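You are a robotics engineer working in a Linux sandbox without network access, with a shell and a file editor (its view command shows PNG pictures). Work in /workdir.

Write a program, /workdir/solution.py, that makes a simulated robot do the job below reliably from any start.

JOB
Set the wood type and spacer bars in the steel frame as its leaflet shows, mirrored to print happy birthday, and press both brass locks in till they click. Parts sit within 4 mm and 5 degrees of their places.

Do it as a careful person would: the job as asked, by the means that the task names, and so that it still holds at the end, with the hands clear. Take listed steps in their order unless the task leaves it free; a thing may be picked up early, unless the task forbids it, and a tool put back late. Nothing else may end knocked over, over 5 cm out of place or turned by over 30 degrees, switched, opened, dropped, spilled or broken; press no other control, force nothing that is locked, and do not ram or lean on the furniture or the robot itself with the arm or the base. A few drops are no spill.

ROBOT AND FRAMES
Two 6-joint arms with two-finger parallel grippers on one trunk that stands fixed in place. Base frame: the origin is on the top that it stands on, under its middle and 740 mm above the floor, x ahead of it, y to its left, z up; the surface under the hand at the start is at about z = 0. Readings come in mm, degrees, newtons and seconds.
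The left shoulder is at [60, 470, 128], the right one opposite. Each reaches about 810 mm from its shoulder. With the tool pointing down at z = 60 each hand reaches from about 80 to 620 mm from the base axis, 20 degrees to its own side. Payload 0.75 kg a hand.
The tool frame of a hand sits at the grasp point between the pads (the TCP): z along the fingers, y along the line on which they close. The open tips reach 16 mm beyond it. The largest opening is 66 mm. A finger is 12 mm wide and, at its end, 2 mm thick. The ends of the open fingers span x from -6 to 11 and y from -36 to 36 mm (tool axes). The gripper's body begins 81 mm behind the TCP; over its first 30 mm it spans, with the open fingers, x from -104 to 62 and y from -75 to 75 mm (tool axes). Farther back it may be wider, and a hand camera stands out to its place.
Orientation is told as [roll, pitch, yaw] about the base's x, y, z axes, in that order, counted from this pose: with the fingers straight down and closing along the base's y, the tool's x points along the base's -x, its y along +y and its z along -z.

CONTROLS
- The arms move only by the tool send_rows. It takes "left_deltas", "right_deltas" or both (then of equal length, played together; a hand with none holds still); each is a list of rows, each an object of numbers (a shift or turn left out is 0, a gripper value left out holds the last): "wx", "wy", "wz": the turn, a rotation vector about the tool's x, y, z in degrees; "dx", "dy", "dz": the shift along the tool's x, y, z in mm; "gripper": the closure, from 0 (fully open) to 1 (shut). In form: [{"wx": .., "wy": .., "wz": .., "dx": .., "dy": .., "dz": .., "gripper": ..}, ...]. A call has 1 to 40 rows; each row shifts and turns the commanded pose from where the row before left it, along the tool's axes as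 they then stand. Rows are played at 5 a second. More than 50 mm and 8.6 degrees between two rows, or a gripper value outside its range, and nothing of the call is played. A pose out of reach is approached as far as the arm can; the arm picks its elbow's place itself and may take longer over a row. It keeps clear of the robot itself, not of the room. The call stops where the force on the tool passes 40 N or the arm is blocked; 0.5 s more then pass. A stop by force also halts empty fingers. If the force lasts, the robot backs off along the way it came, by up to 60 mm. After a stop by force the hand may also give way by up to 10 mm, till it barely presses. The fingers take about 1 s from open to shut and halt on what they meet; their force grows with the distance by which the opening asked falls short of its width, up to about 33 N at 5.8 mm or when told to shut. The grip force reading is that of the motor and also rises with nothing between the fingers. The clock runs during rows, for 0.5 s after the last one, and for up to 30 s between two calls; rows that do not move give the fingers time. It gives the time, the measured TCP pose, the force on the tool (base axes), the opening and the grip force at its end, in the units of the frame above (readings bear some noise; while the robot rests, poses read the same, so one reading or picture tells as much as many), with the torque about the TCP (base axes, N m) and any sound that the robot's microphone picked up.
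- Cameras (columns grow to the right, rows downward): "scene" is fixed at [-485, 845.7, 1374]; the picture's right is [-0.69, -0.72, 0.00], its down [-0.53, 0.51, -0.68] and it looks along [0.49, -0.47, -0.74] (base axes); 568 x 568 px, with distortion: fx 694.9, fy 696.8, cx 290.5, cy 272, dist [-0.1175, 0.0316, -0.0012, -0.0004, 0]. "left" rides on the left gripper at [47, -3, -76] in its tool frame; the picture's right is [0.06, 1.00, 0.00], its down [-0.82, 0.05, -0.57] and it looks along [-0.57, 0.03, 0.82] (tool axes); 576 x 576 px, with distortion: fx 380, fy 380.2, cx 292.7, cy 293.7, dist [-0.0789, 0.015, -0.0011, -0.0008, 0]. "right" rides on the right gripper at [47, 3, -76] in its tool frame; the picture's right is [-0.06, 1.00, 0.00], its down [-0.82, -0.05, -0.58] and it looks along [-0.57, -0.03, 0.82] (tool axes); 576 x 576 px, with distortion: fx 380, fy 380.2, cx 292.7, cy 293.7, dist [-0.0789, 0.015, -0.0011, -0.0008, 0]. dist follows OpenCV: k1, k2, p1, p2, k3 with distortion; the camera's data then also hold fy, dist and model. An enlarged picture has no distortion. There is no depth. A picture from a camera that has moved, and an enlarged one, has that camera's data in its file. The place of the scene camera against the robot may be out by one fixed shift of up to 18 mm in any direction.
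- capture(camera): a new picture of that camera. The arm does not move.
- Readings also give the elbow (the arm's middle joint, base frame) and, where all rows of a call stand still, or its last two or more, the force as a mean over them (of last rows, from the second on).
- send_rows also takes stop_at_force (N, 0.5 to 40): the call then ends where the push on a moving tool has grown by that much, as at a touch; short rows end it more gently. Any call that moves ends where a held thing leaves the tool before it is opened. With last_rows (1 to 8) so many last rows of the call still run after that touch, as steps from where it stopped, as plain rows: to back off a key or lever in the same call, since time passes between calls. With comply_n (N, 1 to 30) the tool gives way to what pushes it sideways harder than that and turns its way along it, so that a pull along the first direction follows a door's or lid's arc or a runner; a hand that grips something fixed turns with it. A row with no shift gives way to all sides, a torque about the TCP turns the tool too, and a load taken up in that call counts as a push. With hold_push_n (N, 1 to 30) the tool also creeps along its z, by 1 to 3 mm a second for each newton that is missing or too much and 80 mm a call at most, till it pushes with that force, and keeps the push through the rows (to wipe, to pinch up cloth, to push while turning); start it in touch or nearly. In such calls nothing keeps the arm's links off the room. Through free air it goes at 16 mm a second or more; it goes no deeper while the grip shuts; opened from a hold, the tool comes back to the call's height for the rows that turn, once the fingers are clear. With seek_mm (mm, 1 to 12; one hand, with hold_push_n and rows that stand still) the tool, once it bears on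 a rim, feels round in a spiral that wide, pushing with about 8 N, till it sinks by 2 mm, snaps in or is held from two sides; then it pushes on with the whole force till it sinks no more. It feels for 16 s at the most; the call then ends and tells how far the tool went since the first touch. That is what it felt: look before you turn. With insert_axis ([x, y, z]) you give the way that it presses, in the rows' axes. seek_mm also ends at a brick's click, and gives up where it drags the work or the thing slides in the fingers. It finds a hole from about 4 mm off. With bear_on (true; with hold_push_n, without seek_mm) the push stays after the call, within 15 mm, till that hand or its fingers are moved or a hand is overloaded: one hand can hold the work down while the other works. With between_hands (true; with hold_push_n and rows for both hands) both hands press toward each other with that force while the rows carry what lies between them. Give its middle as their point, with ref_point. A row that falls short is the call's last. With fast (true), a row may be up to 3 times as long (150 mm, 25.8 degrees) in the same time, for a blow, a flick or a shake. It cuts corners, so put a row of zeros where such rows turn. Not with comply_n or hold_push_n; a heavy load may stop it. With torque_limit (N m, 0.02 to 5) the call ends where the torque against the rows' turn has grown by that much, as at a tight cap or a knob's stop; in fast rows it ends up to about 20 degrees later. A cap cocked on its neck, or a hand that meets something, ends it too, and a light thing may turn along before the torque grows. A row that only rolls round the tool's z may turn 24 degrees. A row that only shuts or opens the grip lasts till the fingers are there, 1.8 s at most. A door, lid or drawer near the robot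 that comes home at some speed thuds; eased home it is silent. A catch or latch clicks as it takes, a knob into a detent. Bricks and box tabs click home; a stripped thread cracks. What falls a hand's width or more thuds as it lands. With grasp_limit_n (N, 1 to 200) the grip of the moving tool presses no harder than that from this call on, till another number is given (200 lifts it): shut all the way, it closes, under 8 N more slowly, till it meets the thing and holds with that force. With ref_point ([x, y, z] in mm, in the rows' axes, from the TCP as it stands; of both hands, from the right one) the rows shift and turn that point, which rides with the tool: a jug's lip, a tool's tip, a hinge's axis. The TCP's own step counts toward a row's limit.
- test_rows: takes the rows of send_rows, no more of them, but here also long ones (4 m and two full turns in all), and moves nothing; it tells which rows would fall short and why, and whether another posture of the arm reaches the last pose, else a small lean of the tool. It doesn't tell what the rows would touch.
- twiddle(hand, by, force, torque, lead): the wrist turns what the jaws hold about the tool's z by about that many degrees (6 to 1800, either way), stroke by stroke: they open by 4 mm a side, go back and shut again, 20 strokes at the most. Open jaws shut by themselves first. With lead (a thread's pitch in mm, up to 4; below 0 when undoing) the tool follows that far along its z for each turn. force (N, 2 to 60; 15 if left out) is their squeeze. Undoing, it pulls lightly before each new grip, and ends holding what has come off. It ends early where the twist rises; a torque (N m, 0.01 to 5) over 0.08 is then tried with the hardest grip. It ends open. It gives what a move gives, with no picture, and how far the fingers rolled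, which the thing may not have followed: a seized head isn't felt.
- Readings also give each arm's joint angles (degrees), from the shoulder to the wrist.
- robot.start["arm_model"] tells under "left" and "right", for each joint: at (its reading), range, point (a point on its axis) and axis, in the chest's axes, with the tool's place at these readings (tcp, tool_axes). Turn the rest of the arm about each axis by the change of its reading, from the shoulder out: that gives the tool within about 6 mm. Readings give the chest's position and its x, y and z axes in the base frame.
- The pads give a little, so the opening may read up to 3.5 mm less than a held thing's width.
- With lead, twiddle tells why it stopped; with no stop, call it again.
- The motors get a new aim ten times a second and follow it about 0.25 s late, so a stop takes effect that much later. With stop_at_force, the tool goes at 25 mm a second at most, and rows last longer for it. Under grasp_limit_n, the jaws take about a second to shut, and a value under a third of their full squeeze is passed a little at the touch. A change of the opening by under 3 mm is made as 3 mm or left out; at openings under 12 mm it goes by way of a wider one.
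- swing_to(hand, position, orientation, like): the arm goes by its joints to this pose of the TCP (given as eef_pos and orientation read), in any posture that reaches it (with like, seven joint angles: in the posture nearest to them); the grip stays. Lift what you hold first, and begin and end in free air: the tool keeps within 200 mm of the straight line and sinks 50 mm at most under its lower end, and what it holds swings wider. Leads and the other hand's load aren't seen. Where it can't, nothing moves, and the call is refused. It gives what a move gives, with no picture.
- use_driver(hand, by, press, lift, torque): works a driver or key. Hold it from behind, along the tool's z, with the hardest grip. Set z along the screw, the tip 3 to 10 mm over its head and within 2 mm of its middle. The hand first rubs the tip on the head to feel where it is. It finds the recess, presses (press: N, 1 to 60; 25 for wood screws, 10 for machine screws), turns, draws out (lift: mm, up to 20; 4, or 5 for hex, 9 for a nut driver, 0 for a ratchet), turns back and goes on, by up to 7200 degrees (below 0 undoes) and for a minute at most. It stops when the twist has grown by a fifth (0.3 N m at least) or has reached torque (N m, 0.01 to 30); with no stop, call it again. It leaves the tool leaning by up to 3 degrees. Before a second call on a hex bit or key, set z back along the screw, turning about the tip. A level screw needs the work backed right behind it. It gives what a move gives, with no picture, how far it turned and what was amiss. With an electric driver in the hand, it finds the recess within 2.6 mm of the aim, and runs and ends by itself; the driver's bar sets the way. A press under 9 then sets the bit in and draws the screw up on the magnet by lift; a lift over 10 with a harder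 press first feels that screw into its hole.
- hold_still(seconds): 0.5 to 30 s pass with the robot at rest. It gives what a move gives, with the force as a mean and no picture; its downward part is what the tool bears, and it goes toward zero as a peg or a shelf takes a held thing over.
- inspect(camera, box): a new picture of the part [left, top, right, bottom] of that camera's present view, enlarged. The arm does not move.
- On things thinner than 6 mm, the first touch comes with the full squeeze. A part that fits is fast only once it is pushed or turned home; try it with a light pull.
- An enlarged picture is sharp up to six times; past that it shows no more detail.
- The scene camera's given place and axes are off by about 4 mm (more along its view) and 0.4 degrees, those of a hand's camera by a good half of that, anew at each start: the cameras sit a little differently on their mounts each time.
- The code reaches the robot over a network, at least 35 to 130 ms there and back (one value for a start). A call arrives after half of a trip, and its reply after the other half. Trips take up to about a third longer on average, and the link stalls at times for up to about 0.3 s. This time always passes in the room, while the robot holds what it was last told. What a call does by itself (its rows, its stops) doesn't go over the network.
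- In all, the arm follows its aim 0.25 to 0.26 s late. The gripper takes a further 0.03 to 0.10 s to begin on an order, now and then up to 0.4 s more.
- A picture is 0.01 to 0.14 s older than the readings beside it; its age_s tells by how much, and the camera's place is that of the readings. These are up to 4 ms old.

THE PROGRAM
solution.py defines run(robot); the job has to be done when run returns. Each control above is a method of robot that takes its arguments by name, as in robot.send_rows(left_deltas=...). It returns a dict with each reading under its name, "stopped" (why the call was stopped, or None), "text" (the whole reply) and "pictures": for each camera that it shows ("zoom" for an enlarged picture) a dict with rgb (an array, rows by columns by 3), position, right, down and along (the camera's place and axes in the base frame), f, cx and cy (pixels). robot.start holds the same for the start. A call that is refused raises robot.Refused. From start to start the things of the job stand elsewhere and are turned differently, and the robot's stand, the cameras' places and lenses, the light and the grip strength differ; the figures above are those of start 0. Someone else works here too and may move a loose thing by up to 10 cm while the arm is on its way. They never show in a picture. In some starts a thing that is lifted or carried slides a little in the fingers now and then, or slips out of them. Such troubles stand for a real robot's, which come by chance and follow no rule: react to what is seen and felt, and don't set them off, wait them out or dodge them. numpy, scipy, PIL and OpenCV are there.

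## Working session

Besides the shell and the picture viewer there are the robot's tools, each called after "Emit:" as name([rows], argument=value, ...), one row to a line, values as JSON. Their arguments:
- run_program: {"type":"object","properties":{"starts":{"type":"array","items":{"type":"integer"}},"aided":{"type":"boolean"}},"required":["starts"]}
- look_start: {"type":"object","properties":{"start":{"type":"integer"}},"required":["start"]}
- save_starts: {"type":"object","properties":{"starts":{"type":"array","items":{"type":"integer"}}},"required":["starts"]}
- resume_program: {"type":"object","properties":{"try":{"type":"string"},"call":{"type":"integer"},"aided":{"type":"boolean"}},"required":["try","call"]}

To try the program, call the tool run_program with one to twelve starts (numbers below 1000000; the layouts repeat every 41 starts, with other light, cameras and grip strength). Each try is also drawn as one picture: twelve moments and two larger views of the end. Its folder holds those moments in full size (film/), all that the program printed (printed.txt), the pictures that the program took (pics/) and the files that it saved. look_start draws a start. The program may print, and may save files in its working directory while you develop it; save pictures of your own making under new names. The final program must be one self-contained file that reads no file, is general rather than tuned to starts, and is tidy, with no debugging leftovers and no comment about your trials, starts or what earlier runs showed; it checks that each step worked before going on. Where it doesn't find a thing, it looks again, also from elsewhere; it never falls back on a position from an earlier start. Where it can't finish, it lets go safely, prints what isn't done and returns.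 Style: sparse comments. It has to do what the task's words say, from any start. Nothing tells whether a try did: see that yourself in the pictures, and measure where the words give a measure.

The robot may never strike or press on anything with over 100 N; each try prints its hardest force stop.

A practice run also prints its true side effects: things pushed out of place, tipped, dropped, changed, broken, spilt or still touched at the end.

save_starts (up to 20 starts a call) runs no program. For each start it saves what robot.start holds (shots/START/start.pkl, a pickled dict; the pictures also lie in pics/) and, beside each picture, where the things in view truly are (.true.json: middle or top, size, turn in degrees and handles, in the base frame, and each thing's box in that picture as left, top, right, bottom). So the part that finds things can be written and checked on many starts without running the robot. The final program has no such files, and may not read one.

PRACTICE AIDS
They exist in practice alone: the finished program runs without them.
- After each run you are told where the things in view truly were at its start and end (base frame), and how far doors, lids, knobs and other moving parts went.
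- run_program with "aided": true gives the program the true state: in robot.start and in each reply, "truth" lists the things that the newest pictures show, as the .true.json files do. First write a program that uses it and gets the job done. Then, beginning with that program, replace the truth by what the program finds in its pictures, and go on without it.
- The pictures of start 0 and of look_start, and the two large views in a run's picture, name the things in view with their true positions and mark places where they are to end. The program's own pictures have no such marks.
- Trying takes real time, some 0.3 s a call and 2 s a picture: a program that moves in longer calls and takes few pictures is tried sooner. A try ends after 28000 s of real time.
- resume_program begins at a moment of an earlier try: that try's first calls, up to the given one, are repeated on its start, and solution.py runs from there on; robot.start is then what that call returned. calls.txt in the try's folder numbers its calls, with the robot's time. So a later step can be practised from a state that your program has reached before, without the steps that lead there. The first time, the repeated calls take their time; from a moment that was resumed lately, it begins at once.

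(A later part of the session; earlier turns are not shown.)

```bash
cd /workdir/w; cat src/a_geom.py src/b_shapes.py
```

```text
import itertools

import cv2
import numpy as np
from numpy.lib.stride_tricks import sliding_window_view
from numpy.linalg import inv, norm
from scipy.spatial.transform import Rotation

cv2.setNumThreads(1)


class Failure(Exception):
    pass


def Rx(deg):
    c, s = np.cos(np.radians(deg)), np.sin(np.radians(deg))
    return np.array([[1, 0, 0], [0, c, -s], [0, s, c]])


def Ry(deg):
    c, s = np.cos(np.radians(deg)), np.sin(np.radians(deg))
    return np.array([[c, 0, s], [0, 1, 0], [-s, 0, c]])


def Rz(deg):
    c, s = np.cos(np.radians(deg)), np.sin(np.radians(deg))
    return np.array([[c, -s, 0], [s, c, 0], [0, 0, 1]])


EYE = np.eye(3)
DOWN = np.diag([-1.0, 1.0, -1.0])


def pose(R=EYE, p=(0, 0, 0)):
    T = np.eye(4)
    T[:3, :3], T[:3, 3] = R, p
    return T


def shift(x=0, y=0, z=0):
    return pose(EYE, (x, y, z))


def apply(T, P):
    return np.asarray(P, float) @ T[:3, :3].T + T[:3, 3]


def turn(deg):
    return cv2.Rodrigues(np.radians(np.asarray(deg, float)))[0]


def twist(v):
    return pose(turn(v[3:]), v[:3])


def untwist(T):
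    return np.r_[T[:3, 3], Rotation.from_matrix(T[:3, :3]).as_rotvec(degrees=True)]


def heading(T):
    return np.degrees(np.arctan2(T[1, 0] - T[0, 1], T[0, 0] + T[1, 1]))


def level(T, z):
    return pose(Rz(heading(T)), (*T[:2, 3], z))


def unit(v):
    return v / (norm(v, axis=-1, keepdims=True) + 1e-12)


def angle(a, b):
    return np.degrees(np.arccos(np.clip(unit(a) @ unit(b), -1, 1)))


def span(x0, x1, y0, y1, z0, z1):
    """A box as (pose, half sizes)."""
    return shift((x0 + x1) / 2, (y0 + y1) / 2, (z0 + z1) / 2), np.abs([x1 - x0, y1 - y0, z1 - z0]) / 2


def moved(T, boxes):
    return [(T @ B, half) for B, half in boxes]


CORNERS = np.array(list(itertools.product((-1.0, 1.0), repeat=3)))


def corners(box):
    return apply(box[0], CORNERS * box[1])


def distance(P, box):
    """Signed distance of points from a box."""
    d = np.abs((P - box[0][:3, 3]) @ box[0][:3, :3]) - box[1]
    return norm(np.maximum(d, 0), axis=-1) + np.minimum(d.max(-1), 0)


def hidden(P, eye, boxes):
    out = np.zeros(len(P), bool)
    for T, half in boxes:
        a = (P - T[:3, 3]) @ T[:3, :3]
        d = (eye - P) @ T[:3, :3] + 1e-9
        t1, t2 = (0.15 - half - a) / d, (half - 0.15 - a) / d
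        near, far = np.minimum(t1, t2).max(1), np.maximum(t1, t2).min(1)
        out |= (near < far) & (far > 0) & (near < 1)
    return out


def along(segments, step):
    """Points and directions sampled along line segments."""
    P, D = [], []
    for a, b in np.asarray(segments, float):
        n = max(1, round(norm(b - a) / step))
        P.append(a + np.outer((np.arange(n) + 0.5) / n, b - a))
        D.append(np.tile(unit(b - a), (n, 1)))
    return np.vstack(P), np.vstack(D)




# Measures in mm. A part's x runs up its letter, its z out of its face; its origin is the body's middle.
ROWS = (("flower", "Y", "P", "P", "A", "H", "flower"), ("Y", "A", "D", "H", "T", "R", "I", "B"))
WIDTHS = dict(flower=28, H=22, A=24, P=20, Y=20, B=21, I=12, R=22, T=19, D=22)
SLAB = 9.0
FLOOR, RIM = 5.0, 15.0
FAR, SIDE, TEETH, NEAR, NOTCH = 66.7, 82.0, -54.7, -68.8, (17.0, 63.0)
OUTER = (80.6, 96.0)
WOOD, INK, BRASS, ORANGE = range(8, 12)


def bowl(stem, tip, top, bottom):
    r = (top - bottom) / 2
    reach = min(r, stem - tip - 4)
    a = np.radians(np.arange(0, 181, 15))
    arc = np.column_stack([tip + reach * (1 - np.sin(a)), bottom + r * (1 + np.cos(a))])
    return [(stem, top), *arc, (stem, bottom)]


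def stem(u):
    return [(u, -18), (u, 18)]


GLYPHS = dict(
    H=[stem(-7), stem(7), [(-7, 0), (7, 0)]],
    I=[stem(0)],
    T=[stem(0), [(-9, 13), (9, 13)]],
    Y=[[(-7.3, 18), (0, -2), (7.3, 18)], [(0, -2), (0, -18)]],
    A=[[(-8.8, -18), (0, 15), (8.8, -18)], [(-5, -6.3), (5, -6.3)]],
    P=[stem(6), bowl(6, -6, 13, -2)],
    R=[stem(7), bowl(7, -7, 13, -1), [(0, -1), (-8.5, -18)]],
    B=[stem(6.5), bowl(6.5, -5.5, 13, 0.5), bowl(6.5, -6.5, 0.5, -13)],
    D=[stem(7), bowl(7, -7, 13, -13)],
)


def ink_of(name, half, k=8):
    """The dark marks on a part's face, drawn at k pixels per mm as seen from above."""
    mid = np.array([half[1], half[0]]) * k
    im = np.zeros((2 * mid[::-1]).astype(int) + 1, np.uint8)

    def px(uv):
        return np.round(mid + np.multiply(uv, (k, -k))).astype(np.int32)

    if name == "flower":
        for r, size, a in [(0, 2.7, 0)] + [(7.3, 3.2, np.radians(30 + 60 * i)) for i in range(6)]:
            cv2.circle(im, px((r * np.cos(a), r * np.sin(a))).tolist(), round(size * k), 1, -1)
    elif name == "lock":
        for u in range(-15, 16, 5):
            cv2.rectangle(im, px((u - 0.6, -5)).tolist(), px((u + 0.6, 5)).tolist(), 1, -1)
    elif name in GLYPHS:
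        cv2.polylines(im, [px(line) for line in GLYPHS[name]], False, 1, 4 * k - 1)
        im[:2 * k] = im[-2 * k:] = im[:, :2 * k] = im[:, -2 * k:] = 0
    return im, lambda p: ((mid - p) / k)[..., ::-1]


class Shape:
    """A thing's edges (points P, directions D) and its solid boxes."""

    def __init__(self, segments, solids, step):
        self.P, self.D = along(segments, step)
        self.solids = solids


class Part(Shape):
    def __init__(self, name, size, relief, colour):
        self.name, self.half, self.relief = name, np.array(size) / 2, relief
        self.kind = name if name in ("bar", "lock") else "block"
        self.twofold = name in ("flower", "H", "I", "bar", "lock")
        self.bulk = shift(z=relief / 2), self.half + (0, 0, relief / 2)
        ends = CORNERS * self.half
        segments = [(a, b) for a, b in itertools.combinations(ends, 2) if (a != b).sum() == 1]
        super().__init__(segments, [(shift(), self.half)], 4 if name == "bar" else 2)
        self.rim = along(segments, 8 if name == "bar" else 4)
        self.body = len(self.P)
        ink, to_mm = ink_of(name, self.half)
        top = self.half[2] + relief
        for c in cv2.findContours(ink, cv2.RETR_LIST, cv2.CHAIN_APPROX_NONE)[0]:
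            xy = to_mm(c[:, 0])
            d = np.roll(xy, -5, 0) - np.roll(xy, 5, 0)
            keep = [i for i in range(8, len(xy), 20) if norm(d[i]) > 1.1]
            self.P = np.vstack([self.P, np.column_stack([xy[keep], np.full(len(keep), top)])])
            self.D = np.vstack([self.D, np.column_stack([unit(d[keep]), np.zeros(len(keep))])])
        spots = []
        for axis, s in itertools.product(range(3), (-1, 1)):
            if (axis, s) == (2, 1) and ink.any():
                continue
            grids = [np.linspace(-h + 2.5, h - 2.5, max(2, round(h / 4))) for h in self.half]
            grids[axis] = [s * self.half[axis]]
            face = list(itertools.product(*grids))
            spots += [(*p, *(s * EYE[axis]), 4 * self.half.prod() / self.half[axis] / len(face), colour) for p in face]
        for area, z, kind, least in ((ink, top, INK, 9), (1 - ink, top - relief / 3, colour, 11)) if ink.any() else ():
            depth = cv2.distanceTransform(np.pad(area, 1), cv2.DIST_L2, 3)[1:-1, 1:-1]
            found = []
            while depth.max() >= min(least, 1.2 * 8 * relief + 1):
                v, u = np.unravel_index(depth.argmax(), depth.shape)
                found.append(to_mm(np.array([u, v])))
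                cv2.circle(depth, (int(u), int(v)), 30, 0, -1)
            spots += [(*p, z, 0, 0, 1, area.sum() / 64 / len(found), kind) for p in found]
        self.spots = np.array(spots)

    def drop(self, R):
        """How far the part reaches below its origin when turned by R."""
        return -corners((pose(R) @ self.bulk[0], self.bulk[1]))[:, 2].min()


def frame_shape():
    (X, Y), (n0, n1) = OUTER, NOTCH
    half = [(FAR, SIDE), (TEETH, SIDE), (TEETH, n1), (NEAR, n1), (NEAR, n0), (TEETH, n0)]
    inner = half + [(x, -y) for x, y in half[::-1]]
    segments = []
    for ring, low in (([(X, Y), (X, -Y), (-X, -Y), (-X, Y)], 0), (inner, FLOOR)):
        segments += [((*a, z), (*b, z)) for a, b in zip(ring, ring[1:] + ring[:1]) for z in (low, RIM)]
    walls = [(FAR, X, -Y, Y), (-X, NEAR, -Y, Y), (-X, X, SIDE, Y), (-X, X, -Y, -SIDE),
             (-X, TEETH, -n0, n0), (-X, TEETH, n1, Y), (-X, TEETH, -Y, -n1)]
    return Shape(segments, [span(*w, 0, RIM) for w in walls] + [span(-X, X, -Y, Y, 0, FLOOR)], 4)


def finger_shape(opening, length=45):
    segments = []
    for s in (-1, 1):
        y, z = s * opening / 2, 16 - length
        back = y + s * 0.04 * length
        segments += [((-1.5, y, 16), (8.6, y, 16)), ((-1.5, y, 16), (-1.5 - 0.17 * length, back, z)),
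                     ((8.6, y + s * 1.5, 16), (8.6 + 0.24 * length, y + s * (1.5 + 0.32 * length), z))]
    return Shape(segments, [], 1.5)


FRAME = frame_shape()
PARTS = {name: Part(name, (34, w, 20), 3, WOOD) for name, w in WIDTHS.items()}
PARTS["bar"] = Part("bar", (17, 162, 15), 0, ORANGE)
PARTS["lock"] = Part("lock", (13, 45, 22), 0.3, BRASS)
```

```bash
cd /workdir/w; cat src/c_view.py src/c_wfind.py
```

```text
def finger_points(opening, grow=0.0):
    """The corners of the two fingers in the tool frame."""
    out = []
    for s in (-1, 1):
        out.append(np.array([(x, s * (opening / 2 + y), 16 - d)
                             for d in (-grow, 85) for x in (-1.5 - grow - 0.17 * d, 8.6 + grow + 0.24 * d)
                             for y in (0.04 * d - grow, 1.5 + grow + 0.32 * d)]))
    return out


def sample(im, uv, mode=cv2.INTER_LINEAR):
    flat = uv.reshape(-1, uv.shape[-2], 2).astype(np.float32)
    return cv2.remap(im, flat, None, mode).reshape(uv.shape[:-1] + im.shape[2:])


class View:
    """An undistorted picture and the pose T of its camera."""

    def __init__(self, pic, T):
        self.T, self.f, self.c = T, pic["f"], np.array([pic["cx"], pic["cy"]])
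        self.K = np.array([[self.f, 0, self.c[0]], [0, self.f, self.c[1]], [0, 0, 1]])
        lens = self.K.copy()
        lens[1, 1] = pic.get("fy", self.f)
        self.rgb = cv2.undistort(np.ascontiguousarray(pic["rgb"]), lens, np.array(pic.get("dist", [0.0] * 5)), None, self.K)
        self.log = cv2.GaussianBlur(np.log(self.rgb.astype(np.float32) + 25), (0, 0), 0.7)
        self.free = np.zeros(self.rgb.shape[:2], np.uint8)
        self.free[3:-3, 3:-3] = 1

    @property
    def eye(self):
        return self.T[:3, 3]

    def pixels(self, Pc):
        return Pc[..., :2] / np.maximum(Pc[..., 2:], 5) * self.f + self.c

    def project(self, P):
        return self.pixels(apply(inv(self.T), P))

    def cover(self, mask, P, value=0):
        """Paints over the hull of some points."""
        Pc = apply(inv(self.T), P)
        front, back = Pc[Pc[:, 2] >= 6], Pc[Pc[:, 2] < 6]
        cuts = [a + (b - a) * (a[2] - 6) / (a[2] - b[2]) for a in front for b in back]
        if len(front):
            cv2.fillConvexPoly(mask, cv2.convexHull(np.round(self.pixels(np.array([*front, *cuts]))).astype(np.int32)), value)

    def sees(self, P):
        return sample(self.free, self.project(P)[None], cv2.INTER_NEAREST)[0] > 0

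    def edge_offsets(self, uv, t, sigma):
        """How far from each point, across its edge, the picture has an edge, and how clear that is."""
        n = t[:, ::-1] * (1, -1)
        s = np.arange(-int(2 * sigma) - 2, int(2 * sigma) + 2.1, 0.5)
        Q = uv[:, None] + n[:, None] * s[:, None]
        line = sum(sample(self.log, Q + t[:, None] * k) for k in (-1.5, 0, 1.5)) / 3
        free = sample(self.free, Q, cv2.INTER_NEAREST)
        G = norm(line[:, 4:] - line[:, :-4], axis=2)
        a, b, c = G[:, :-2], G[:, 1:-1], G[:, 2:]
        peak = np.tanh(b / 0.25) * (b >= a) * (b > c) * free[:, 5:-1] * free[:, 1:-5]
        k = (peak * np.exp(-0.5 * (s[3:-3] / sigma) ** 2)).argmax(1)
        a, b, c, peak = (m[np.arange(len(k)), k] for m in (a, b, c, peak))
        return n, s[3:-3][k] + 0.25 * (a - c) / np.minimum(a - 2 * b + c, -1e-6) * (peak > 0), peak

    def fit(self, shape, T, cov, sigmas=(4, 2.5, 1.5, 1), others=(), mean=None):
        """Moves a shape from T onto the picture's edges; cov is the doubt of mean, in the shape's axes."""
        mean, prior = T if mean is None else mean, inv(cov)
        seen = ~hidden(shape.P, apply(inv(T), self.eye), shape.solids) & ~hidden(apply(T, shape.P), self.eye, others)
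        seen &= self.sees(apply(T, shape.P))
        P, D = shape.P[seen], shape.D[seen]
        if len(P) < 8:
            return Fit(T, np.zeros((6, 6)), seen, np.zeros(len(P)))
        for sigma in sigmas:
            M = inv(self.T) @ T
            Pc = apply(M, P)
            uv = self.pixels(Pc)
            n, r, clear = self.edge_offsets(uv, unit(self.pixels(Pc + 0.5 * D @ M[:3, :3].T) - uv), sigma)
            g = (np.column_stack([n, -(n * Pc[:, :2]).sum(1) / Pc[:, 2]]) * self.f / Pc[:, 2:]) @ M[:3, :3]
            J = np.hstack([g, np.radians(np.cross(P, g))])
            pull, x = prior @ untwist(inv(mean) @ T), np.zeros(6)
            for _ in range(4):
                w = clear * np.exp(-0.5 * (r / sigma) ** 2) / (1 + (2 * (r - J @ x) / sigma) ** 2) / sigma ** 2
                info = J.T @ (J * w[:, None])
                x = np.linalg.solve(info + prior, J.T @ (w * r) - pull)
            T = T @ twist(x)
        return Fit(T, info, seen, clear * np.exp(-0.5 * ((r - J @ x) / sigma) ** 2))


class Fit:
    def __init__(self, T, info, seen, match):
        self.T, self.info, self.seen, self.match = T, info, seen, match
        self.quality = match.sum() / (len(match) + 5)


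def doubt(*sigmas):
    return np.diag(np.square(np.array(sigmas, float)))


class Plan:
    """A view laid out flat on the level z around a centre, with maps of its edges by direction."""

    def __init__(self, view, centre, z, reach, mm):
        self.view, self.z, self.mm = view, z, mm
        self.size = 2 * int(reach / mm) + 1
        self.origin = np.asarray(centre[:2], float) - mm * (self.size // 2)
        W = inv(view.T)
        self.H = view.K @ np.column_stack([W[:3, 0] * mm, W[:3, 1] * mm, apply(W, (*self.origin, z))])
        blur = 0.4 * mm * view.f / norm(view.eye - (*centre[:2], z))
        self.free = self.warp(view.free, cv2.INTER_NEAREST)
        soft = cv2.GaussianBlur(self.warp(cv2.GaussianBlur(view.log, (0, 0), blur)), (0, 0), 0.7)
        gx, gy = cv2.Sobel(soft, -1, 1, 0) / 8, cv2.Sobel(soft, -1, 0, 1) / 8
        xx, xy, yy = ((a * b).sum(2) for a, b in ((gx, gx), (gx, gy), (gy, gy)))
        clear = np.tanh(np.sqrt(xx + yy) / 0.07) * cv2.erode(self.free, np.ones((3, 3))) / (xx + yy + 1e-9)
        self.maps = []
        for a in np.arange(8) * np.pi / 4:
            agree = np.maximum((xx - yy) * np.cos(a) + 2 * xy * np.sin(a), 0) * clear
            self.maps.append(agree.astype(np.float32))

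    def warp(self, im, mode=cv2.INTER_LINEAR):
        return cv2.warpPerspective(im, self.H, (self.size,) * 2, flags=mode | cv2.WARP_INVERSE_MAP)

    def flat(self, P):
        eye = self.view.eye
        xy = eye[:2] + (P[..., :2] - eye[:2]) * (self.z - eye[2]) / (P[..., 2:] - eye[2])
        return (xy - self.origin) / self.mm

    def edges(self, P, D):
        """Places and map numbers of edge points."""
        uv = self.flat(P)
        t = self.flat(P + D) - uv
        return uv, np.round(np.arctan2(t[..., 0], -t[..., 1]) / (np.pi / 8)).astype(int) % 8


def search_frame(view, guess, reach=130):
    """The frame's pose in a view whose camera pose is still rough."""
    plan = Plan(view, guess, SLAB + RIM, reach + 150, 2.0)
    maps = [cv2.GaussianBlur(m, (0, 0), 0.8) for m in plan.maps]
    n, found = int(reach / 2), []
    for yaw, z in itertools.product(range(-20, 21, 4), (-15, 0, 15)):
        T = pose(Rz(yaw), (*guess[:2], SLAB + z))
        keep = ~hidden(FRAME.P, apply(inv(T), view.eye), FRAME.solids)
        uv, k = plan.edges(apply(T, FRAME.P[keep][::2]), FRAME.D[keep][::2] @ T[:3, :3].T)
        uv = np.clip(np.round(uv).astype(int), n, plan.size - n - 1)
        score = sum(maps[c][v - n:v + n + 1, u - n:u + n + 1] for (u, v), c in zip(uv, k)) / len(k)
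        i, j = np.unravel_index(score.argmax(), score.shape)
        found.append((score.max(), shift(2 * (j - n), 2 * (i - n)) @ T))
    fits = []
    for _, T in sorted(found, key=lambda f: -f[0])[:6]:
        for sigmas in ((6, 5, 4, 3), (3, 2, 1.5, 1, 1)):
            fit = view.fit(FRAME, T, doubt(20, 20, 20, 5, 5, 5), sigmas)
            T = fit.T
        fits.append(fit)
    return max(fits, key=lambda f: f.match.sum())


def track(view, shape, T, cov, others=(), spread=2.0):
    """A shape's pose in a view, near T."""
    starts = spread * np.array([(0, 0, 0), (1, 1, 0), (1, -1, 0), (-1, 1, 0), (-1, -1, 0), (0, 0, 1), (0, 0, -1)])
    sigmas = max(3, spread * view.f / norm(view.eye - T[:3, 3])), 3, 2, 1.5, 1
    fits = [view.fit(shape, T @ shift(*d), cov, sigmas, others, T) for d in starts]
    return max(fits, key=lambda f: f.match.sum())


RESTS = dict(up=EYE, side=Rx(90), other_side=Rx(-90), end=Ry(90), other_end=Ry(-90), down=Rx(180))
YAWS = np.array([pose(Rz(a)) for a in range(0, 360, 12)])


class Thing:
    def __init__(self, part, T, score=0.0):
        self.part, self.T, self.score = part, T, score
        self.lead, self.quality, self.whole, self.close, self.tries = 0.0, 0.0, 1.0, False, 0

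    @property
    def p(self):
        return self.T[:3, 3]

    @property
    def box(self):
        return self.T @ self.part.bulk[0], self.part.bulk[1]

    @property
    def upright(self):
        return self.T[2, 2] > 0.75

    @property
    def sure(self):
        return self.score > dict(block=125, lock=170, bar=500)[self.part.kind] and self.lead > 20 and self.whole > 0.9

    def overlaps(self, other):
        mine, its = (apply(t.T, 0.5 * t.part.rim[0] * (1, 1.8 if t.part.kind == "bar" else 1, 1)) for t in (self, other))
        return min(distance(mine, other.box).min(), distance(its, self.box).min()) < 0

    def like(self, other):
        """Whether the two would be handled alike."""
        same_way = angle(self.T[:3, 2], other.T[:3, 2]) < 40 or self.part.kind == "bar"
        if not (self.upright or other.upright):
            return same_way and self.part.kind == other.part.kind
        turned = self.T[:3, 0] @ other.T[:3, 0]
        return same_way and self.part is other.part and (abs(turned) if self.part.twofold else turned) > 0.8


def step(x, low, high):
    return np.clip((x - low) / (high - low), 0, 1)


class Finder(Plan):
    """Finds parts in a view by trying their edges, ink and colours at all likely poses."""

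    def __init__(self, view, centre, reach, rests_at):
        super().__init__(view, centre, SLAB + 14, reach, 1.0)
        self.rests_at = rests_at
        L = cv2.GaussianBlur(np.log(self.warp(view.rgb).astype(np.float32) + 10), (0, 0), 0.8)
        red, yellow = L[..., 0] - L[..., 1], 2.2 * L[..., 1] - L[..., 2] - 1.2 * L[..., 0]
        usual = np.median(yellow[self.free > 0]) if self.free.any() else 0.0
        yellow = yellow - usual
        grey = L[..., :2].mean(2)
        dark = np.tanh(cv2.morphologyEx(grey, cv2.MORPH_BLACKHAT, np.ones((11, 11), np.uint8)) / 0.3)
        brass = step(yellow, 0.3, 0.55)
        glare = step(L[..., 1], 5.45, 5.53)
        ruddy = cv2.morphologyEx((red - 0.8 * yellow) * self.free, cv2.MORPH_TOPHAT, np.ones((35, 35), np.uint8))
        self.orange = step(ruddy, 0.1, 0.22) * step(L[..., 0], 4.2, 4.6) * step(-yellow, -0.06, 0) * self.free
        dull = 1 - step(L[..., 0], 3.6, 4.3)
        wood = 0.6 * step(yellow, 0, 0.12) - 0.2 - 0.8 * dark - brass - self.orange - dull
        colours = [wood, 2 * dark - 0.7, 1.2 * brass + 0.4 * glare * (1 - brass) - 0.4 - dull, 1.2 * self.orange - 0.6]
        busy = [cv2.blur(cv2.blur(np.maximum(m - 0.25, 0), (37, 37)), (21, 21)) for m in self.maps]
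        self.busy = np.max([np.sqrt(np.abs(busy[k] * busy[k + 4])) for k in range(4)], 0) * self.free
        self.maps = (np.array([m - 0.3 for m in self.maps] + colours) * self.free).astype(np.float32)

    def probes(self, part, T):
        """For poses T of a part: where to look in which map, and with what weight."""
        R, p = T[:, :3, :3].transpose(0, 2, 1), T[:, None, :3, 3]
        eye = (self.view.eye - p) @ T[:, :3, :3]
        P, D = part.rim
        seen = ((np.abs(P) > part.half - 0.01) & (np.sign(P) * eye > np.abs(P))).any(2)
        uv, k = self.edges(P @ R + p, D @ R)
        length = np.sqrt(1 - (unit(eye - P) * D).sum(2) ** 2) * 8 * part.half.sum() / len(P)
        S = part.spots
        area = np.maximum((unit(eye - S[:, :3]) * S[:, 3:6]).sum(2), 0) * S[:, 6] * 0.2
        kind = np.broadcast_to(S[:, 7].astype(int), area.shape)
        return np.hstack([uv, self.flat(S[:, :3] @ R + p)]), np.hstack([k, kind]), np.hstack([seen * length, area])

    def scan(self, part, T, reach, stride):
        """The best level shift of each pose, with its score."""
        uv, k, w = self.probes(part, T)
        order = np.argsort(w == 0, axis=1, kind="stable")[:, :(w > 0).sum(1).max()]
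        pick = np.arange(len(T))[:, None], order
        uv, k, w = np.round(uv[pick]).astype(int) - reach, k[pick], w[pick].astype(np.float32)
        w *= ((uv >= 0) & (uv < self.size - 2 * reach)).all(2)
        uv = np.clip(uv, 0, self.size - 2 * reach - 1)
        windows = sliding_window_view(self.maps, (2 * reach + 1,) * 2, (1, 2))[..., ::stride, ::stride]
        n = windows.shape[-1]
        score = (w[:, None] @ windows[k, uv[..., 1], uv[..., 0]].reshape(*k.shape, -1))[:, 0]
        best, T = score.argmax(1), T.copy()
        T[:, :2, 3] += np.column_stack([best % n, best // n]) * stride - reach
        return score.max(1), T

    def settle(self, part, T, others, loose):
        """Fits a part to the edges and scores it."""
        A = np.kron(np.eye(2), T[:3, :3].T)
        cov = A @ doubt(3, 3, 1.5 + loose / 3, loose, loose, 5) @ A.T
        k = self.view.f / norm(self.view.eye - T[:3, 3])
        fit = self.view.fit(part, T, cov, (1.5 * k, k, max(1, 0.6 * k), max(0.8, 0.4 * k)), others)
        uv, k, w = self.probes(part, fit.T[None])
        colour = [sample(self.maps[c], uv[:, k[0] == c])[0] @ w[0, k[0] == c] for c in set(k[0]) if c >= WOOD]
        body = fit.seen[:part.body].sum()
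        edges = (fit.match[:body] - 0.35).sum() * 8 * part.half.sum() / part.body + (fit.match[body:] - 0.35).sum()
        off = untwist(inv(T) @ fit.T)
        thing = Thing(part, fit.T, edges + sum(colour) - off @ inv(cov) @ off)
        thing.quality = fit.quality
        thing.whole = self.view.sees(apply(fit.T, part.P[:part.body])).mean()
        return thing

    def identify(self, uv, any_rest=False, others=()):
        """The best explanation of what lies near a point of the plan."""
        xy = self.origin + uv
        tries = []
        for lean, ground, loose in self.rests_at(xy):
            for part in PARTS.values():
                if part.kind == "bar":
                    continue
                rests = ["up"]
                if part.kind == "lock":
                    rests += ["end", "side", "down"] if any_rest else ["end"]
                elif part.name in ("I", "H", "flower") and loose < 2:
                    rests += ["side", "end", "down"] if any_rest else ["side"]
                elif any_rest and loose < 2:
                    rests += ["side", "other_side"]
                T = np.vstack([shift(*xy, ground + part.drop(RESTS[rest])) @ pose(lean)
                               @ YAWS[:15 if part.twofold and rest in ("up", "down") else 30] @ pose(RESTS[rest])
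                               for rest in rests])
                score, T = self.scan(part, T, 14, 2)
                tries += [(score[i], part, T[i], loose) for i in np.argsort(-score)[:4]]
        tries.sort(key=lambda t: -t[0])
        if tries[0][0] < 25:
            return None
        closer = []
        for _, part, T, loose in tries[:24]:
            turns = np.array([pose(Rz(a) @ T[:3, :3], T[:3, 3]) for a in (-6, -3, 0, 3, 6)])
            score, turns = self.scan(part, turns, 3, 1)
            closer.append((score.max(), part, turns[score.argmax()], loose))
        closer.sort(key=lambda t: -t[0])
        return self.best([self.settle(part, T, others, loose) for _, part, T, loose in closer[:7]])

    @staticmethod
    def best(things):
        best = max(things, key=lambda t: t.score)
        best.lead = best.score - max([t.score for t in things if not best.like(t)] + [0.6 * best.score])
        return best

    def bars(self, others=()):
        bar, out = PARTS["bar"], []
        n, labels = cv2.connectedComponents(cv2.morphologyEx((self.orange > 0.5).astype(np.uint8), cv2.MORPH_OPEN, np.ones((5, 5))))
        for label in range(1, n):
            uv = np.argwhere(labels == label)[:, ::-1]
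            if len(uv) < 700:
                continue
            axis = np.linalg.eigh(np.cov(uv.T))[1][:, 1]
            mid = self.origin + uv.mean(0)
            if any(distance(np.r_[mid, t.p[2]], t.box) < 5 for t in out):
                continue
            tries = []
            for ground in {g for _, g, loose in self.rests_at(mid) if loose < 2}:
                yaw = np.degrees(np.arctan2(-axis[0], axis[1]))
                T = [pose(Rz(yaw + a), (*mid, ground + bar.half[2])) @ shift(y=s)
                     for a in (-6, -3, 0, 3, 6) for s in range(-66, 67, 12)]
                score, T = self.scan(bar, np.array(T), 6, 2)
                thing = self.settle(bar, T[score.argmax()], others, 3.0)
                tries.append(thing)
            out.append(self.best(tries))
        return [t for t in out if t.score > 200 and t.quality > 0.5]

    def confirm(self, thing, others=()):
        """A known thing, fitted anew."""
        T = np.array([pose(Rz(a) @ thing.T[:3, :3], thing.p) for a in (-3, 0, 3)])
        score, T = self.scan(thing.part, T, 6, 1)
        return self.settle(thing.part, T[score.argmax()], others, 1.5)

    def erase(self, thing):
        hull = cv2.convexHull(np.round(self.flat(corners(thing.box))).astype(np.int32))
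        mask = cv2.fillConvexPoly(np.zeros((self.size,) * 2, np.uint8), hull, 1)
        self.maps[:, cv2.erode(mask, np.ones((5, 5))) > 0] = -0.1
        self.busy[cv2.dilate(mask, np.ones((17, 17))) > 0] = 0

    def everything(self, any_rest=False):
        found = self.bars()
        for thing in found:
            self.erase(thing)
        while self.busy.max() > 0.022:
            v, u = np.unravel_index(self.busy.argmax(), self.busy.shape)
            thing = self.identify(np.array([u, v]), any_rest)
            cv2.circle(self.busy, (int(u), int(v)), 18, 0, -1)
            if thing and thing.score > 40:
                found.append(thing)
                self.erase(thing)
        return found
```

```bash
cd /workdir/w; cat src/d_arm.py
```

```text
UPPER, FORE, HAND, BEND = 305.85, 300.0, 199.75, 11.23
LIMITS = np.array([[-175, 175], [-104, 70], [2, 178], [-175, 175], [-105, 126], [-175, 175.0]])


def adjoint(T):
    """Carries a small shift and turn (mm, degrees) out of T's axes."""
    R, p = T[:3, :3], T[:3, 3]
    A = np.zeros((6, 6))
    A[:3, :3] = A[3:, 3:] = R
    A[:3, 3:] = np.radians(np.cross(p, R.T).T)
    return A


class Model:
    """An arm's kinematics, and how its true place differs from its readings, learnt from pictures of the frame."""

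    SPREAD = np.array([3, 2, 2, 4, 3, 4] + [12, 12, 3] + [0.3, 0.3, 0.3] + [0.4, 0.4, 0.4])
    NOISE = doubt(0.6, 0.6, 0.6, 0.15, 0.15, 0.15)

    def __init__(self, side):
        self.side = s = side
        self.shoulder = np.array([60, 470 * s, 128.0])
        axes = [[0.0598 * s, -0.8166, -0.5742], [0.9982, 0.0489 * s, 0.0344 * s], [0, -0.5752, 0.818]]
        self.mount = pose(Rotation.from_matrix(axes).as_matrix(), (47, -3 * s, -76))
        self.x, self.cov = np.zeros(len(self.SPREAD)), np.diag(self.SPREAD ** 2)
        self.sightings = []

    def chain(self, q):
        A = Rz(-self.side * q[0])
        B = A @ Ry(q[1] + q[2])
        C = B @ Rz(-self.side * q[3])
        R = C @ Ry(q[4]) @ Rz(-self.side * q[5])
        elbow = self.shoulder + UPPER * (A @ Ry(q[1] + BEND))[:, 2]
        wrist = elbow + FORE * B[:, 2]
        axes = np.array([-self.side * A[:, 2], A[:, 1], A[:, 1], -self.side * B[:, 2], C[:, 1], -self.side * R[:, 2]])
        return pose(R, wrist + HAND * R[:, 2]), axes, np.array([self.shoulder] * 2 + [elbow] + [wrist] * 3)

    def forward(self, q):
        return self.chain(q)[0]

    def inverse(self, T):
        R, s = T[:3, :3], self.side
        w = T[:3, 3] - HAND * R[:, 2] - self.shoulder
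        c = (w @ w - UPPER ** 2 - FORE ** 2) / (2 * UPPER * FORE)
        if abs(c) > 1:
            return None
        e = np.arccos(c)
        q0 = -s * np.degrees(np.arctan2(w[1], w[0]))
        q1 = np.degrees(np.arctan2(np.hypot(w[0], w[1]), w[2]) - np.arctan2(FORE * np.sin(e), UPPER + FORE * c)) - BEND
        q2 = np.degrees(e) + BEND
        M = (Rz(-s * q0) @ Ry(q1 + q2)).T @ R
        wrist = -s * np.arctan2(M[1, 2], M[0, 2]), np.arccos(np.clip(M[2, 2], -1, 1)), -s * np.arctan2(M[2, 1], -M[2, 0])
        return np.r_[q0, q1, q2, np.degrees(wrist)]

    def loads(self, q):
        """How far each joint's outer mass hangs off its axis."""
        T, axes, points = self.chain(q)
        lever = np.cross(T[:3, 3] - 100 * T[:3, 2] - points, (0, 0, -1))
        out = np.zeros((6, 3))
        out[[1, 2, 3, 4], [0, 1, 2, 2]] = ((lever * axes).sum(1) / (0.1, 400, 300, 100, 100, 100))[1:5]
        return out

    def tool(self, q):
        return shift(*self.x[6:9]) @ self.forward(q + self.x[:6] + self.loads(q) @ self.x[12:])

    def joints(self, T):
        """The joint readings at which the tool truly stands at T."""
        q = self.inverse(shift(*-self.x[6:9]) @ T)
        return None if q is None else q - self.x[:6] - self.loads(q - self.x[:6]) @ self.x[12:]

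    def camera(self, q):
        """The camera's pose, and how it moves (in its own axes) with each learnt value."""
        load = self.loads(q)
        T, axes, points = self.chain(q + self.x[:6] + load @ self.x[12:])
        C = T @ self.mount @ pose(turn(self.x[9:12]))
        R, J = C[:3, :3], np.zeros((6, len(self.x)))
        J[:3, :6], J[3:, :6] = np.radians(np.cross(axes, C[:3, 3] - points) @ R).T, (axes @ R).T
        J[:3, 6:9], J[3:, 9:12], J[:, 12:] = R.T, EYE, J[:, :6] @ load
        return shift(*self.x[6:9]) @ C, J

    def camera_doubt(self, q):
        J = self.camera(q)[1]
        return J @ self.cov @ J.T + self.NOISE

    def learn(self, q, C, info):
        """Takes in that the camera stood at C, as sure as info says."""
        self.sightings.append((q, C, inv(inv(info + 1e-6 * np.eye(6)) + self.NOISE)))
        self.solve(3)

    def solve(self, rounds):
        for _ in range(rounds):
            A, b = np.diag(self.SPREAD ** -2.0), -self.x / self.SPREAD ** 2
            for i, (q, C, weight) in enumerate(self.sightings):
                model, J = self.camera(q)
                r = untwist(inv(model) @ C)
                if len(self.sightings) > 4:
                    weight = weight / (1 + r @ weight @ r / 30)
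                A, b = A + J.T @ weight @ J, b + J.T @ weight @ r
            self.cov = inv(A)
            self.x = self.x + self.cov @ b


def grid(*axes):
    return np.array(list(itertools.product(*axes)), float)


BODY = np.vstack([
    grid(np.linspace(-40, 62, 7), np.linspace(-75, 75, 9), (-81,)), grid((-40, 10, 62), (-75, 0, 75), (-115,)),
    grid((-60, -80, -104), np.linspace(-45, 45, 5), (-88,)), grid((-104,), (-45, 0, 45), (-135,)),
    grid((40, 55), (-20, 0, 20), (-74,)), grid((-45, 45), (-45, 45), (-160, -200, -235))])
FINGER = np.array([(x, y, 16 - d) for d in (0, 4, 9, 15, 22, 30, 40, 52, 66, 82) for y in (0.04 * d, 1.5 + 0.32 * d)
                   for x in np.linspace(-1.5 - 0.17 * d, 8.6 + 0.24 * d, 3)])


def fingers(opening):
    one = FINGER + (0, opening / 2, 0)
    return np.vstack([one, one * (1, -1, 1)])


class Arm(Model):
    """Moves an arm. Friction leaves each joint short of its aim, so aims lead by that much."""

    PLAY = np.array([0.32, 0.7, 0.42, 0.13, 0.08, 0.28])

    def __init__(self, robot, name):
        super().__init__(1 if name == "left" else -1)
        self.robot, self.name = robot, name
        self.read(robot.start)
        self.goal, self.aim = self.q, self.forward(self.q)
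        self.held = None

    @property
    def T(self):
        return self.tool(self.q)

    def read(self, reply):
        R = Rotation.from_euler("xyz", reply[self.name + "_orientation"], degrees=True).as_matrix()
        self.q = self.inverse(pose(R @ DOWN, reply[self.name + "_eef_pos"]))
        if self.q is None:
            self.q = np.delete(np.array(reply[self.name + "_joint angles"], float), 2)
        self.opening = reply[self.name + "_opening"]
        self.reply = reply

    def reaches(self, T, ease=0):
        """The joints for a pose if it lies well within the arm's range."""
        q = self.joints(T)
        if q is None or (q < LIMITS[:, 0] + 7).any() or (q > LIMITS[:, 1] - 5).any():
            return None
        return q if q[2] > 28 + ease and q[4] > 12 + ease and abs(q[3]) < 110 else None

    def rows(self, qs):
        aim, rows = self.aim, []
        for q in qs:
            T = self.forward(q)
            rows.append(dict(zip(("dx", "dy", "dz", "wx", "wy", "wz"), untwist(inv(aim) @ T).tolist())))
            aim = T
        return rows

    def follow(self, qs, opening=None, touching=False, **options):
        """Plays joint waypoints. Returns False if the robot stopped on the way."""
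        aims, lead, last = [], np.zeros(6), self.goal
        for q in qs:
            lead = np.clip(lead + (q - last) / 0.03, -1, 1)
            aims.append(q + self.PLAY * lead)
            last = q
        aims += [aims[-1], aims[-1], last]
        rows = self.rows(aims)
        if opening is not None:
            rows[0]["gripper"] = float(np.clip(1 - opening / 66, 0, 1))
        for i in range(0, len(rows), 40):
            self.read(self.robot.send_rows(**{self.name + "_deltas": rows[i:i + 40]}, **options))
            if self.reply["stopped"]:
                self.goal, self.aim = self.q, self.forward(self.q)
                return False
        self.goal, self.aim = last, self.forward(last)
        if not touching:
            trust = 0.5 if np.abs(last - self.q).max() < 0.5 and len(qs) < 8 else 1.0
            self.goal, self.aim = self.q, self.forward(last + trust * (self.q - last))
        return True

    def grip(self, opening, wait=2):
        rows = [dict(gripper=float(np.clip(1 - opening / 66, 0, 1)))] + [dict(dx=0.0)] * wait
        self.read(self.robot.send_rows(**{self.name + "_deltas": rows}))

    def swings(self, qs):
        """Waypoints along a path that is straight in the joints, eased at both ends."""
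        qs = np.array([self.goal, *qs])
        fine = np.vstack([qs[:1]] + [np.linspace(a, b, 9)[1:] for a, b in zip(qs, qs[1:])])
        poses = [self.forward(q) for q in fine]
        steps = np.array([untwist(inv(a) @ b) for a, b in zip(poses, poses[1:])])
        time = np.r_[0, np.cumsum(np.maximum(norm(steps[:, :3], axis=1) / 36, norm(steps[:, 3:], axis=1) / 6.8) + 1e-6)]
        n = int(time[-1]) + 4
        speed = np.minimum(np.minimum(np.arange(n) + 0.7, n - np.arange(n) - 0.6) / 2.2, 1)
        ticks = np.cumsum(speed) / speed.sum() * time[-1]
        return list(np.column_stack([np.interp(ticks, time, joint) for joint in fine.T]))

    def line(self, poses, pace):
        """Waypoints along straight lines through true poses, pace mm apart."""
        qs, last = [], self.tool(self.goal)
        for T in poses:
            d = untwist(inv(last) @ T)
            n = int(max(norm(d[:3]), 3 * norm(d[3:])) / pace) + 1
            qs += [self.joints(last @ twist(d * (i + 1) / n)) for i in range(n)]
            last = T
        if any(q is None or (q < LIMITS[:, 0]).any() or (q > LIMITS[:, 1]).any() for q in qs):
            raise Failure("a straight move is out of reach")
        return qs

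    def glide(self, poses, pace=8, **options):
        return self.follow(self.line(poses, pace), **options)

    def settle(self, T, within=0.8, tries=3):
        """Goes to a pose in free air and corrects what friction has left."""
        for _ in range(tries):
            self.glide([T])
            off = untwist(inv(T) @ self.T)
            if norm(off[:3]) < within and norm(off[3:]) < 0.7 * within:
                break

    def view(self):
        view = View(self.robot.capture(camera=self.name)["pictures"][self.name], self.camera(self.q)[0])
        view.tool = view.T @ inv(self.mount)
        view.open = view.free.copy()
        for P in finger_points(self.opening, 1.0):
            view.cover(view.free, apply(view.tool, P))
        return view


def find_fingers(view, arm):
    """How far the fingers appear from where the camera's mount puts them."""
    free, view.free = view.free, view.open
    shape, cov = finger_shape(arm.opening), doubt(3, 3, 3, 0.02, 0.02, 0.02)
    fits = [view.fit(shape, view.tool @ shift(x, y), cov, (6, 4, 2.5, 1.5, 1), mean=view.tool) for x, y in grid((-2, 0, 2), (-2, 0, 2))]
    view.free = free
    return (inv(view.tool) @ max(fits, key=lambda f: f.quality).T)[:3, 3]
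```

```bash
cd /workdir/w; cat src/e_bench.py
```

```text
def octagon(x, y, apothem, top):
    return [(pose(Rz(a), (x, y, top / 2)), np.array([apothem, 0.415 * apothem, top / 2])) for a in (0, 45, 90, 135)]


ROBOT = octagon(0, 0, 55, 25) + octagon(0, 0, 30, 600)
for y in (-470, 470):
    ROBOT += octagon(60, y, 98, 14) + octagon(60, y, 68, 190)
TABLE = span(-400, 1200, -900, 900, -100, 0)


class Obstacles:
    def __init__(self, boxes):
        T = np.array([b[0] for b in boxes])
        self.R, self.p, self.half = T[:, :3, :3], T[:, :3, 3], np.array([b[1] for b in boxes])

    def gaps(self, P, among=slice(None)):
        d = np.abs((P - self.p[among, None]) @ self.R[among]) - self.half[among, None]
        return norm(np.maximum(d, 0), axis=2) + np.minimum(d.max(2), 0)

    def clearance(self, P):
        mid = P.mean(0)
        near = self.gaps(mid[None])[:, 0] < norm(P - mid, axis=1).max() + 30
        return self.gaps(P, near).min() if near.any() else 30.0

    def room(self, T, opening, spare=5):
        """How clear a hand is of everything; its body keeps some more distance than its fingers."""
        return min(self.clearance(apply(T, fingers(opening))), self.clearance(apply(T, BODY)) - spare)


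class Bench:
    """What is known of the work place, and the ways to look at it and to move about in it."""

    def __init__(self, robot):
        self.robot = robot
        self.arms = [Arm(robot, "left"), Arm(robot, "right")]
        self.frame, self.slab = None, None
        self.things, self.placed = [], []
        self.active = None

    def leaflet(self):
        x0, x1, y0, y1 = self.slab if self.slab else (0, 480, -50, 50)
        return moved(pose(Ry(15), (x1 - 2, (y0 + y1) / 2, 0)), [span(0, 120, -217, 217, 0, 340)])

    def set_parts(self):
        return [Thing(t.part, self.frame @ t.T).box for t in self.placed]

    def obstacles(self, without=None):
        boxes = [TABLE, *ROBOT, *self.leaflet(), *[t.box for t in self.things if t is not without]]
        if self.slab:
            boxes += [span(*self.slab, 0, SLAB), *moved(self.frame, FRAME.solids), *self.set_parts()]
        else:
            boxes += [span(0, 700, -600, 600, 0, 35)]
        return Obstacles(boxes)

    def rests_at(self, xy):
        """How a part may rest at a place: its lean, the ground's height, and how unsure that lean is."""
        x0, x1, y0, y1 = self.slab
        out = np.array([x0 - xy[0], xy[0] - x1, y0 - xy[1], xy[1] - y1])
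        rests = [(EYE, SLAB, 1.0)] * int(out.max() < 14) + [(EYE, 0.0, 1.0)] * int(out.max() > 0)
        if out.max() < 28:
            rests += [((Ry(-22), Ry(22), Rx(22), Rx(-22))[k], 5.5, 5.0) for k in np.flatnonzero(out > -12)]
        return rests

    def use(self, arm):
        """Clears the middle of the other arm."""
        for other in self.arms:
            if other is not arm and self.active is not arm:
                self.active = other
                self.park(other)
        self.active = arm

    def park(self, arm):
        self.travel(arm, pose(DOWN, (250, arm.side * 340, 230)))

    def route(self, arm, T, opening):
        """Joint waypoints from here to T that keep the hand and its load clear."""
        goal = arm.reaches(T)
        if goal is None:
            return None
        obstacles, here = self.obstacles(), arm.tool(arm.goal)
        load = apply(inv(arm.held.T), arm.held.part.rim[0]) if arm.held else np.zeros((1, 3))

        def room(q):
            T = arm.tool(q)
            return min(obstacles.room(T, max(opening, arm.opening)), obstacles.clearance(apply(T, load)))

        def lifted(T, z):
            return arm.reaches(pose(T[:3, :3], (*T[:2, 3], max(z, T[2, 3]))))

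        hubs = [arm.reaches(pose(Rz(arm.side * a) @ DOWN, (290, arm.side * 220, 190))) for a in (0, -90, 90)]
        ways = [[]] + [[lifted(here, z), lifted(T, z)] for z in (100, 140, 200)]
        ways += [[lifted(here, z), hub, lifted(T, z)] for hub in hubs for z in (120, 190)]
        first, last, best = room(arm.goal), room(goal), (-np.inf, None)
        for way in ways:
            qs = [arm.goal] + [q for q in way if q is not None] + [goal]
            path = np.vstack([np.linspace(a, b, int(np.abs(b - a) @ (0.5, 0.5, 0.4, 0.2, 0.2, 0.1)) + 2) for a, b in zip(qs, qs[1:])])
            gone = np.minimum(first - 1 + 0.8 * np.abs(path - path[0]).sum(1), last - 1 + 0.8 * np.abs(path - goal).sum(1))
            worst = min(room(q) - min(18, need) for q, need in zip(path, gone))
            if worst >= 0:
                return qs[1:]
            best = max(best, (worst, qs[1:]), key=lambda b: b[0])
        return best[1] if best[0] > -10 else None

    def travel(self, arm, T, opening=None):
        qs = self.route(arm, T, opening or 0)
        if qs is None:
            raise Failure("no clear way for the arm")
        if not arm.follow(arm.swings(qs), opening) or norm(arm.T[:3, 3] - T[:3, 3]) > 15:
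            raise Failure("the arm was stopped on its way")

    def outlooks(self, arm, point, far, toward=EYE[2]):
        """Hand poses from which the camera sees a point from about the given side, best first."""
        ray = arm.mount[:3, :3] @ unit(np.array([0, -0.28, 1]))
        found = []
        for yaw, tilt in itertools.product(range(0, 360, 15), range(-30, 31, 10)):
            R = Rz(yaw) @ Ry(tilt) @ DOWN
            T = pose(R, point - R @ (far * ray + arm.mount[:3, 3]))
            q = arm.reaches(T, 4)
            if q is not None and abs(q[3]) < 80:
                found.append((angle(-R @ ray, toward) + 0.03 * np.abs(q - arm.q).sum(), T))
        obstacles = self.obstacles()
        return ((cost, T) for cost, T in sorted(found, key=lambda f: f[0]) if obstacles.room(T, 66) > 15)

    def look(self, arm, point, far, toward=EYE[2]):
        self.use(arm)
        for _, T in itertools.islice(self.outlooks(arm, point, far, toward), 6):
            try:
                self.travel(arm, T, 66)
                return arm.view()
            except Failure:
                continue
        return None

    def nearest_arm(self, p):
        return self.arms[int(p[1] < 0)]

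    def calibrate(self, arm):
        """Learns from several pictures of the frame where the hand and its camera truly are."""
        self.use(arm)
        s = arm.side
        guesses = [(300, 0), (320, 110 * s), (320, -90 * s), (220, 0), (400, 0)]
        for guess in ([] if self.frame is None else [self.frame[:2, 3]]) + guesses:
            view = self.look(arm, np.array([guess[0], guess[1] + 30 * s, 20]), 310)
            fit = view and search_frame(view, guess)
            if fit and fit.quality > 0.5 and len(fit.match) > 130:
                break
        else:
            raise Failure("the steel frame is not to be seen")
        if self.frame is None:
            self.frame = level(fit.T, SLAB)
        tips = []
        for step in ((0, 60, 130, -90, 0), (0, 40, 120, 0, 0), (0, 30, 120, 90, 25), (0, -20, 95, 90, 25), None):
            if fit.quality > 0.5:
                A = adjoint(inv(fit.T) @ view.T)
                tips.append(find_fingers(view, arm))
                arm.learn(arm.q, self.frame @ inv(fit.T) @ view.T, A.T @ fit.info @ A / 10)
            if step is None:
                break
            x, y, z, yaw, tilt = step
            T = self.frame @ pose(Rz(s * yaw) @ Ry(tilt) @ DOWN, (x, s * y, z))
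            self.travel(arm, next(M @ T for M in (shift(y=s * d) for d in range(0, 200, 20)) if arm.reaches(M @ T, 5) is not None))
            view = arm.view()
            A = adjoint(inv(self.frame) @ view.T)
            fit = track(view, FRAME, self.frame, A @ arm.camera_doubt(arm.q) @ A.T, spread=3.0)
        if len(tips) < 4:
            raise Failure("the frame's pictures disagree")
        arm.mount = shift(*-np.median(tips, 0)) @ arm.mount
        arm.solve(3)

    def measure_slab(self, views):
        """The slab's sides are where grey turns to the table's colour."""
        centre, reach, mm = self.frame[:2, 3], 560, 2.0
        sums, counts = 0, 0
        for view in views:
            plan = Plan(view, centre, SLAB, reach, mm)
            red = plan.warp(view.log[..., 0] - view.log[..., 1])
            xy = np.dstack(np.meshgrid(*[np.arange(plan.size) * mm] * 2)) + plan.origin
            good = cv2.erode(plan.free, np.ones((7, 7))) * (norm(xy - view.eye[:2], axis=2) < 260)
            slopes = np.array([cv2.Sobel(red, -1, 1, 0, ksize=5), cv2.Sobel(red, -1, 0, 1, ksize=5)])
            sums, counts = sums + np.tanh(slopes / 4) * good, counts + good
        slopes, offsets = sums / np.maximum(counts, 1), np.arange(plan.size) * mm - reach
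        sides = []
        for axis, (least, across) in enumerate(((95, 380), (200, 120))):
            band = np.abs(offsets) < across
            profile = slopes[0][band].sum(0) if axis == 0 else slopes[1][:, band].sum(1)
            sides += [centre[axis] + offsets[(s * profile * (s * offsets > least) * (s * offsets < 2.6 * least)).argmax()] for s in (-1, 1)]
        self.slab = tuple(sides)

    def notice(self, view, centre, reach, target=None):
        """Brings the list of loose things up to date from a picture."""
        for box in [*ROBOT, *self.leaflet(), *moved(self.frame, [span(-82, 82, -98, 98, 0, RIM)]), *self.set_parts()]:
            view.cover(view.free, corners(box))
        finder = Finder(view, centre, reach, self.rests_at)
        kept = []
        for thing in self.things:
            P = apply(thing.T, thing.part.rim[0])
            others = [t.box for t in self.things if t is not thing]
            inside = (np.abs(finder.flat(P) - finder.size / 2) < finder.size / 2 - 8).all(1)
            shown = (view.sees(P) & inside & ~hidden(P, view.eye, others)).mean()
            if thing is target or shown > 0.6 and not thing.sure:
                if shown < 0.8:
                    kept.append(thing)
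                continue
            if shown > 0.8 and finder.confirm(thing, others).score < 0.4 * min(thing.score, 150):
                continue
            kept.append(thing)
            if thing.sure:
                finder.erase(thing)
        weak = [t for t in self.things if t not in kept and not t.sure and t is not target]
        found = [t for t in finder.everything(target is not None) if -30 < t.p[0] < 640 and abs(t.p[1]) < 580]
        for thing in found:
            thing.close = norm(view.eye - thing.p) < 210 and thing.whole > 0.9
        self.things = []
        rivals = kept + found + [t for t in weak if t.score > 80 and any(t.overlaps(f) for f in found)]
        for thing in sorted(rivals, key=lambda t: -t.score * (2 if t.close and t in found else 1)):
            if not any(thing.overlaps(t) for t in self.things):
                self.things.append(thing)
        return [t for t in found if t in self.things]

    def survey_views(self, arm, turn=0):
        spots = ((470, 90), (470, 310), (310, 390), (140, 320), (100, 150), (290, 200))
        toward = unit(np.array([np.cos(2.1 * turn), np.sin(2.1 * turn), 3])) if turn else EYE[2]
        for x, y in spots:
            view = self.look(arm, np.array([x, arm.side * y, 20.0]), 300, toward)
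            if view:
                yield view

    def explore(self):
        views = []
        for arm in self.arms:
            self.calibrate(arm)
            views += self.survey_views(arm)
        self.measure_slab(views)
        for view in views:
            self.notice(view, view.eye, 250)
```

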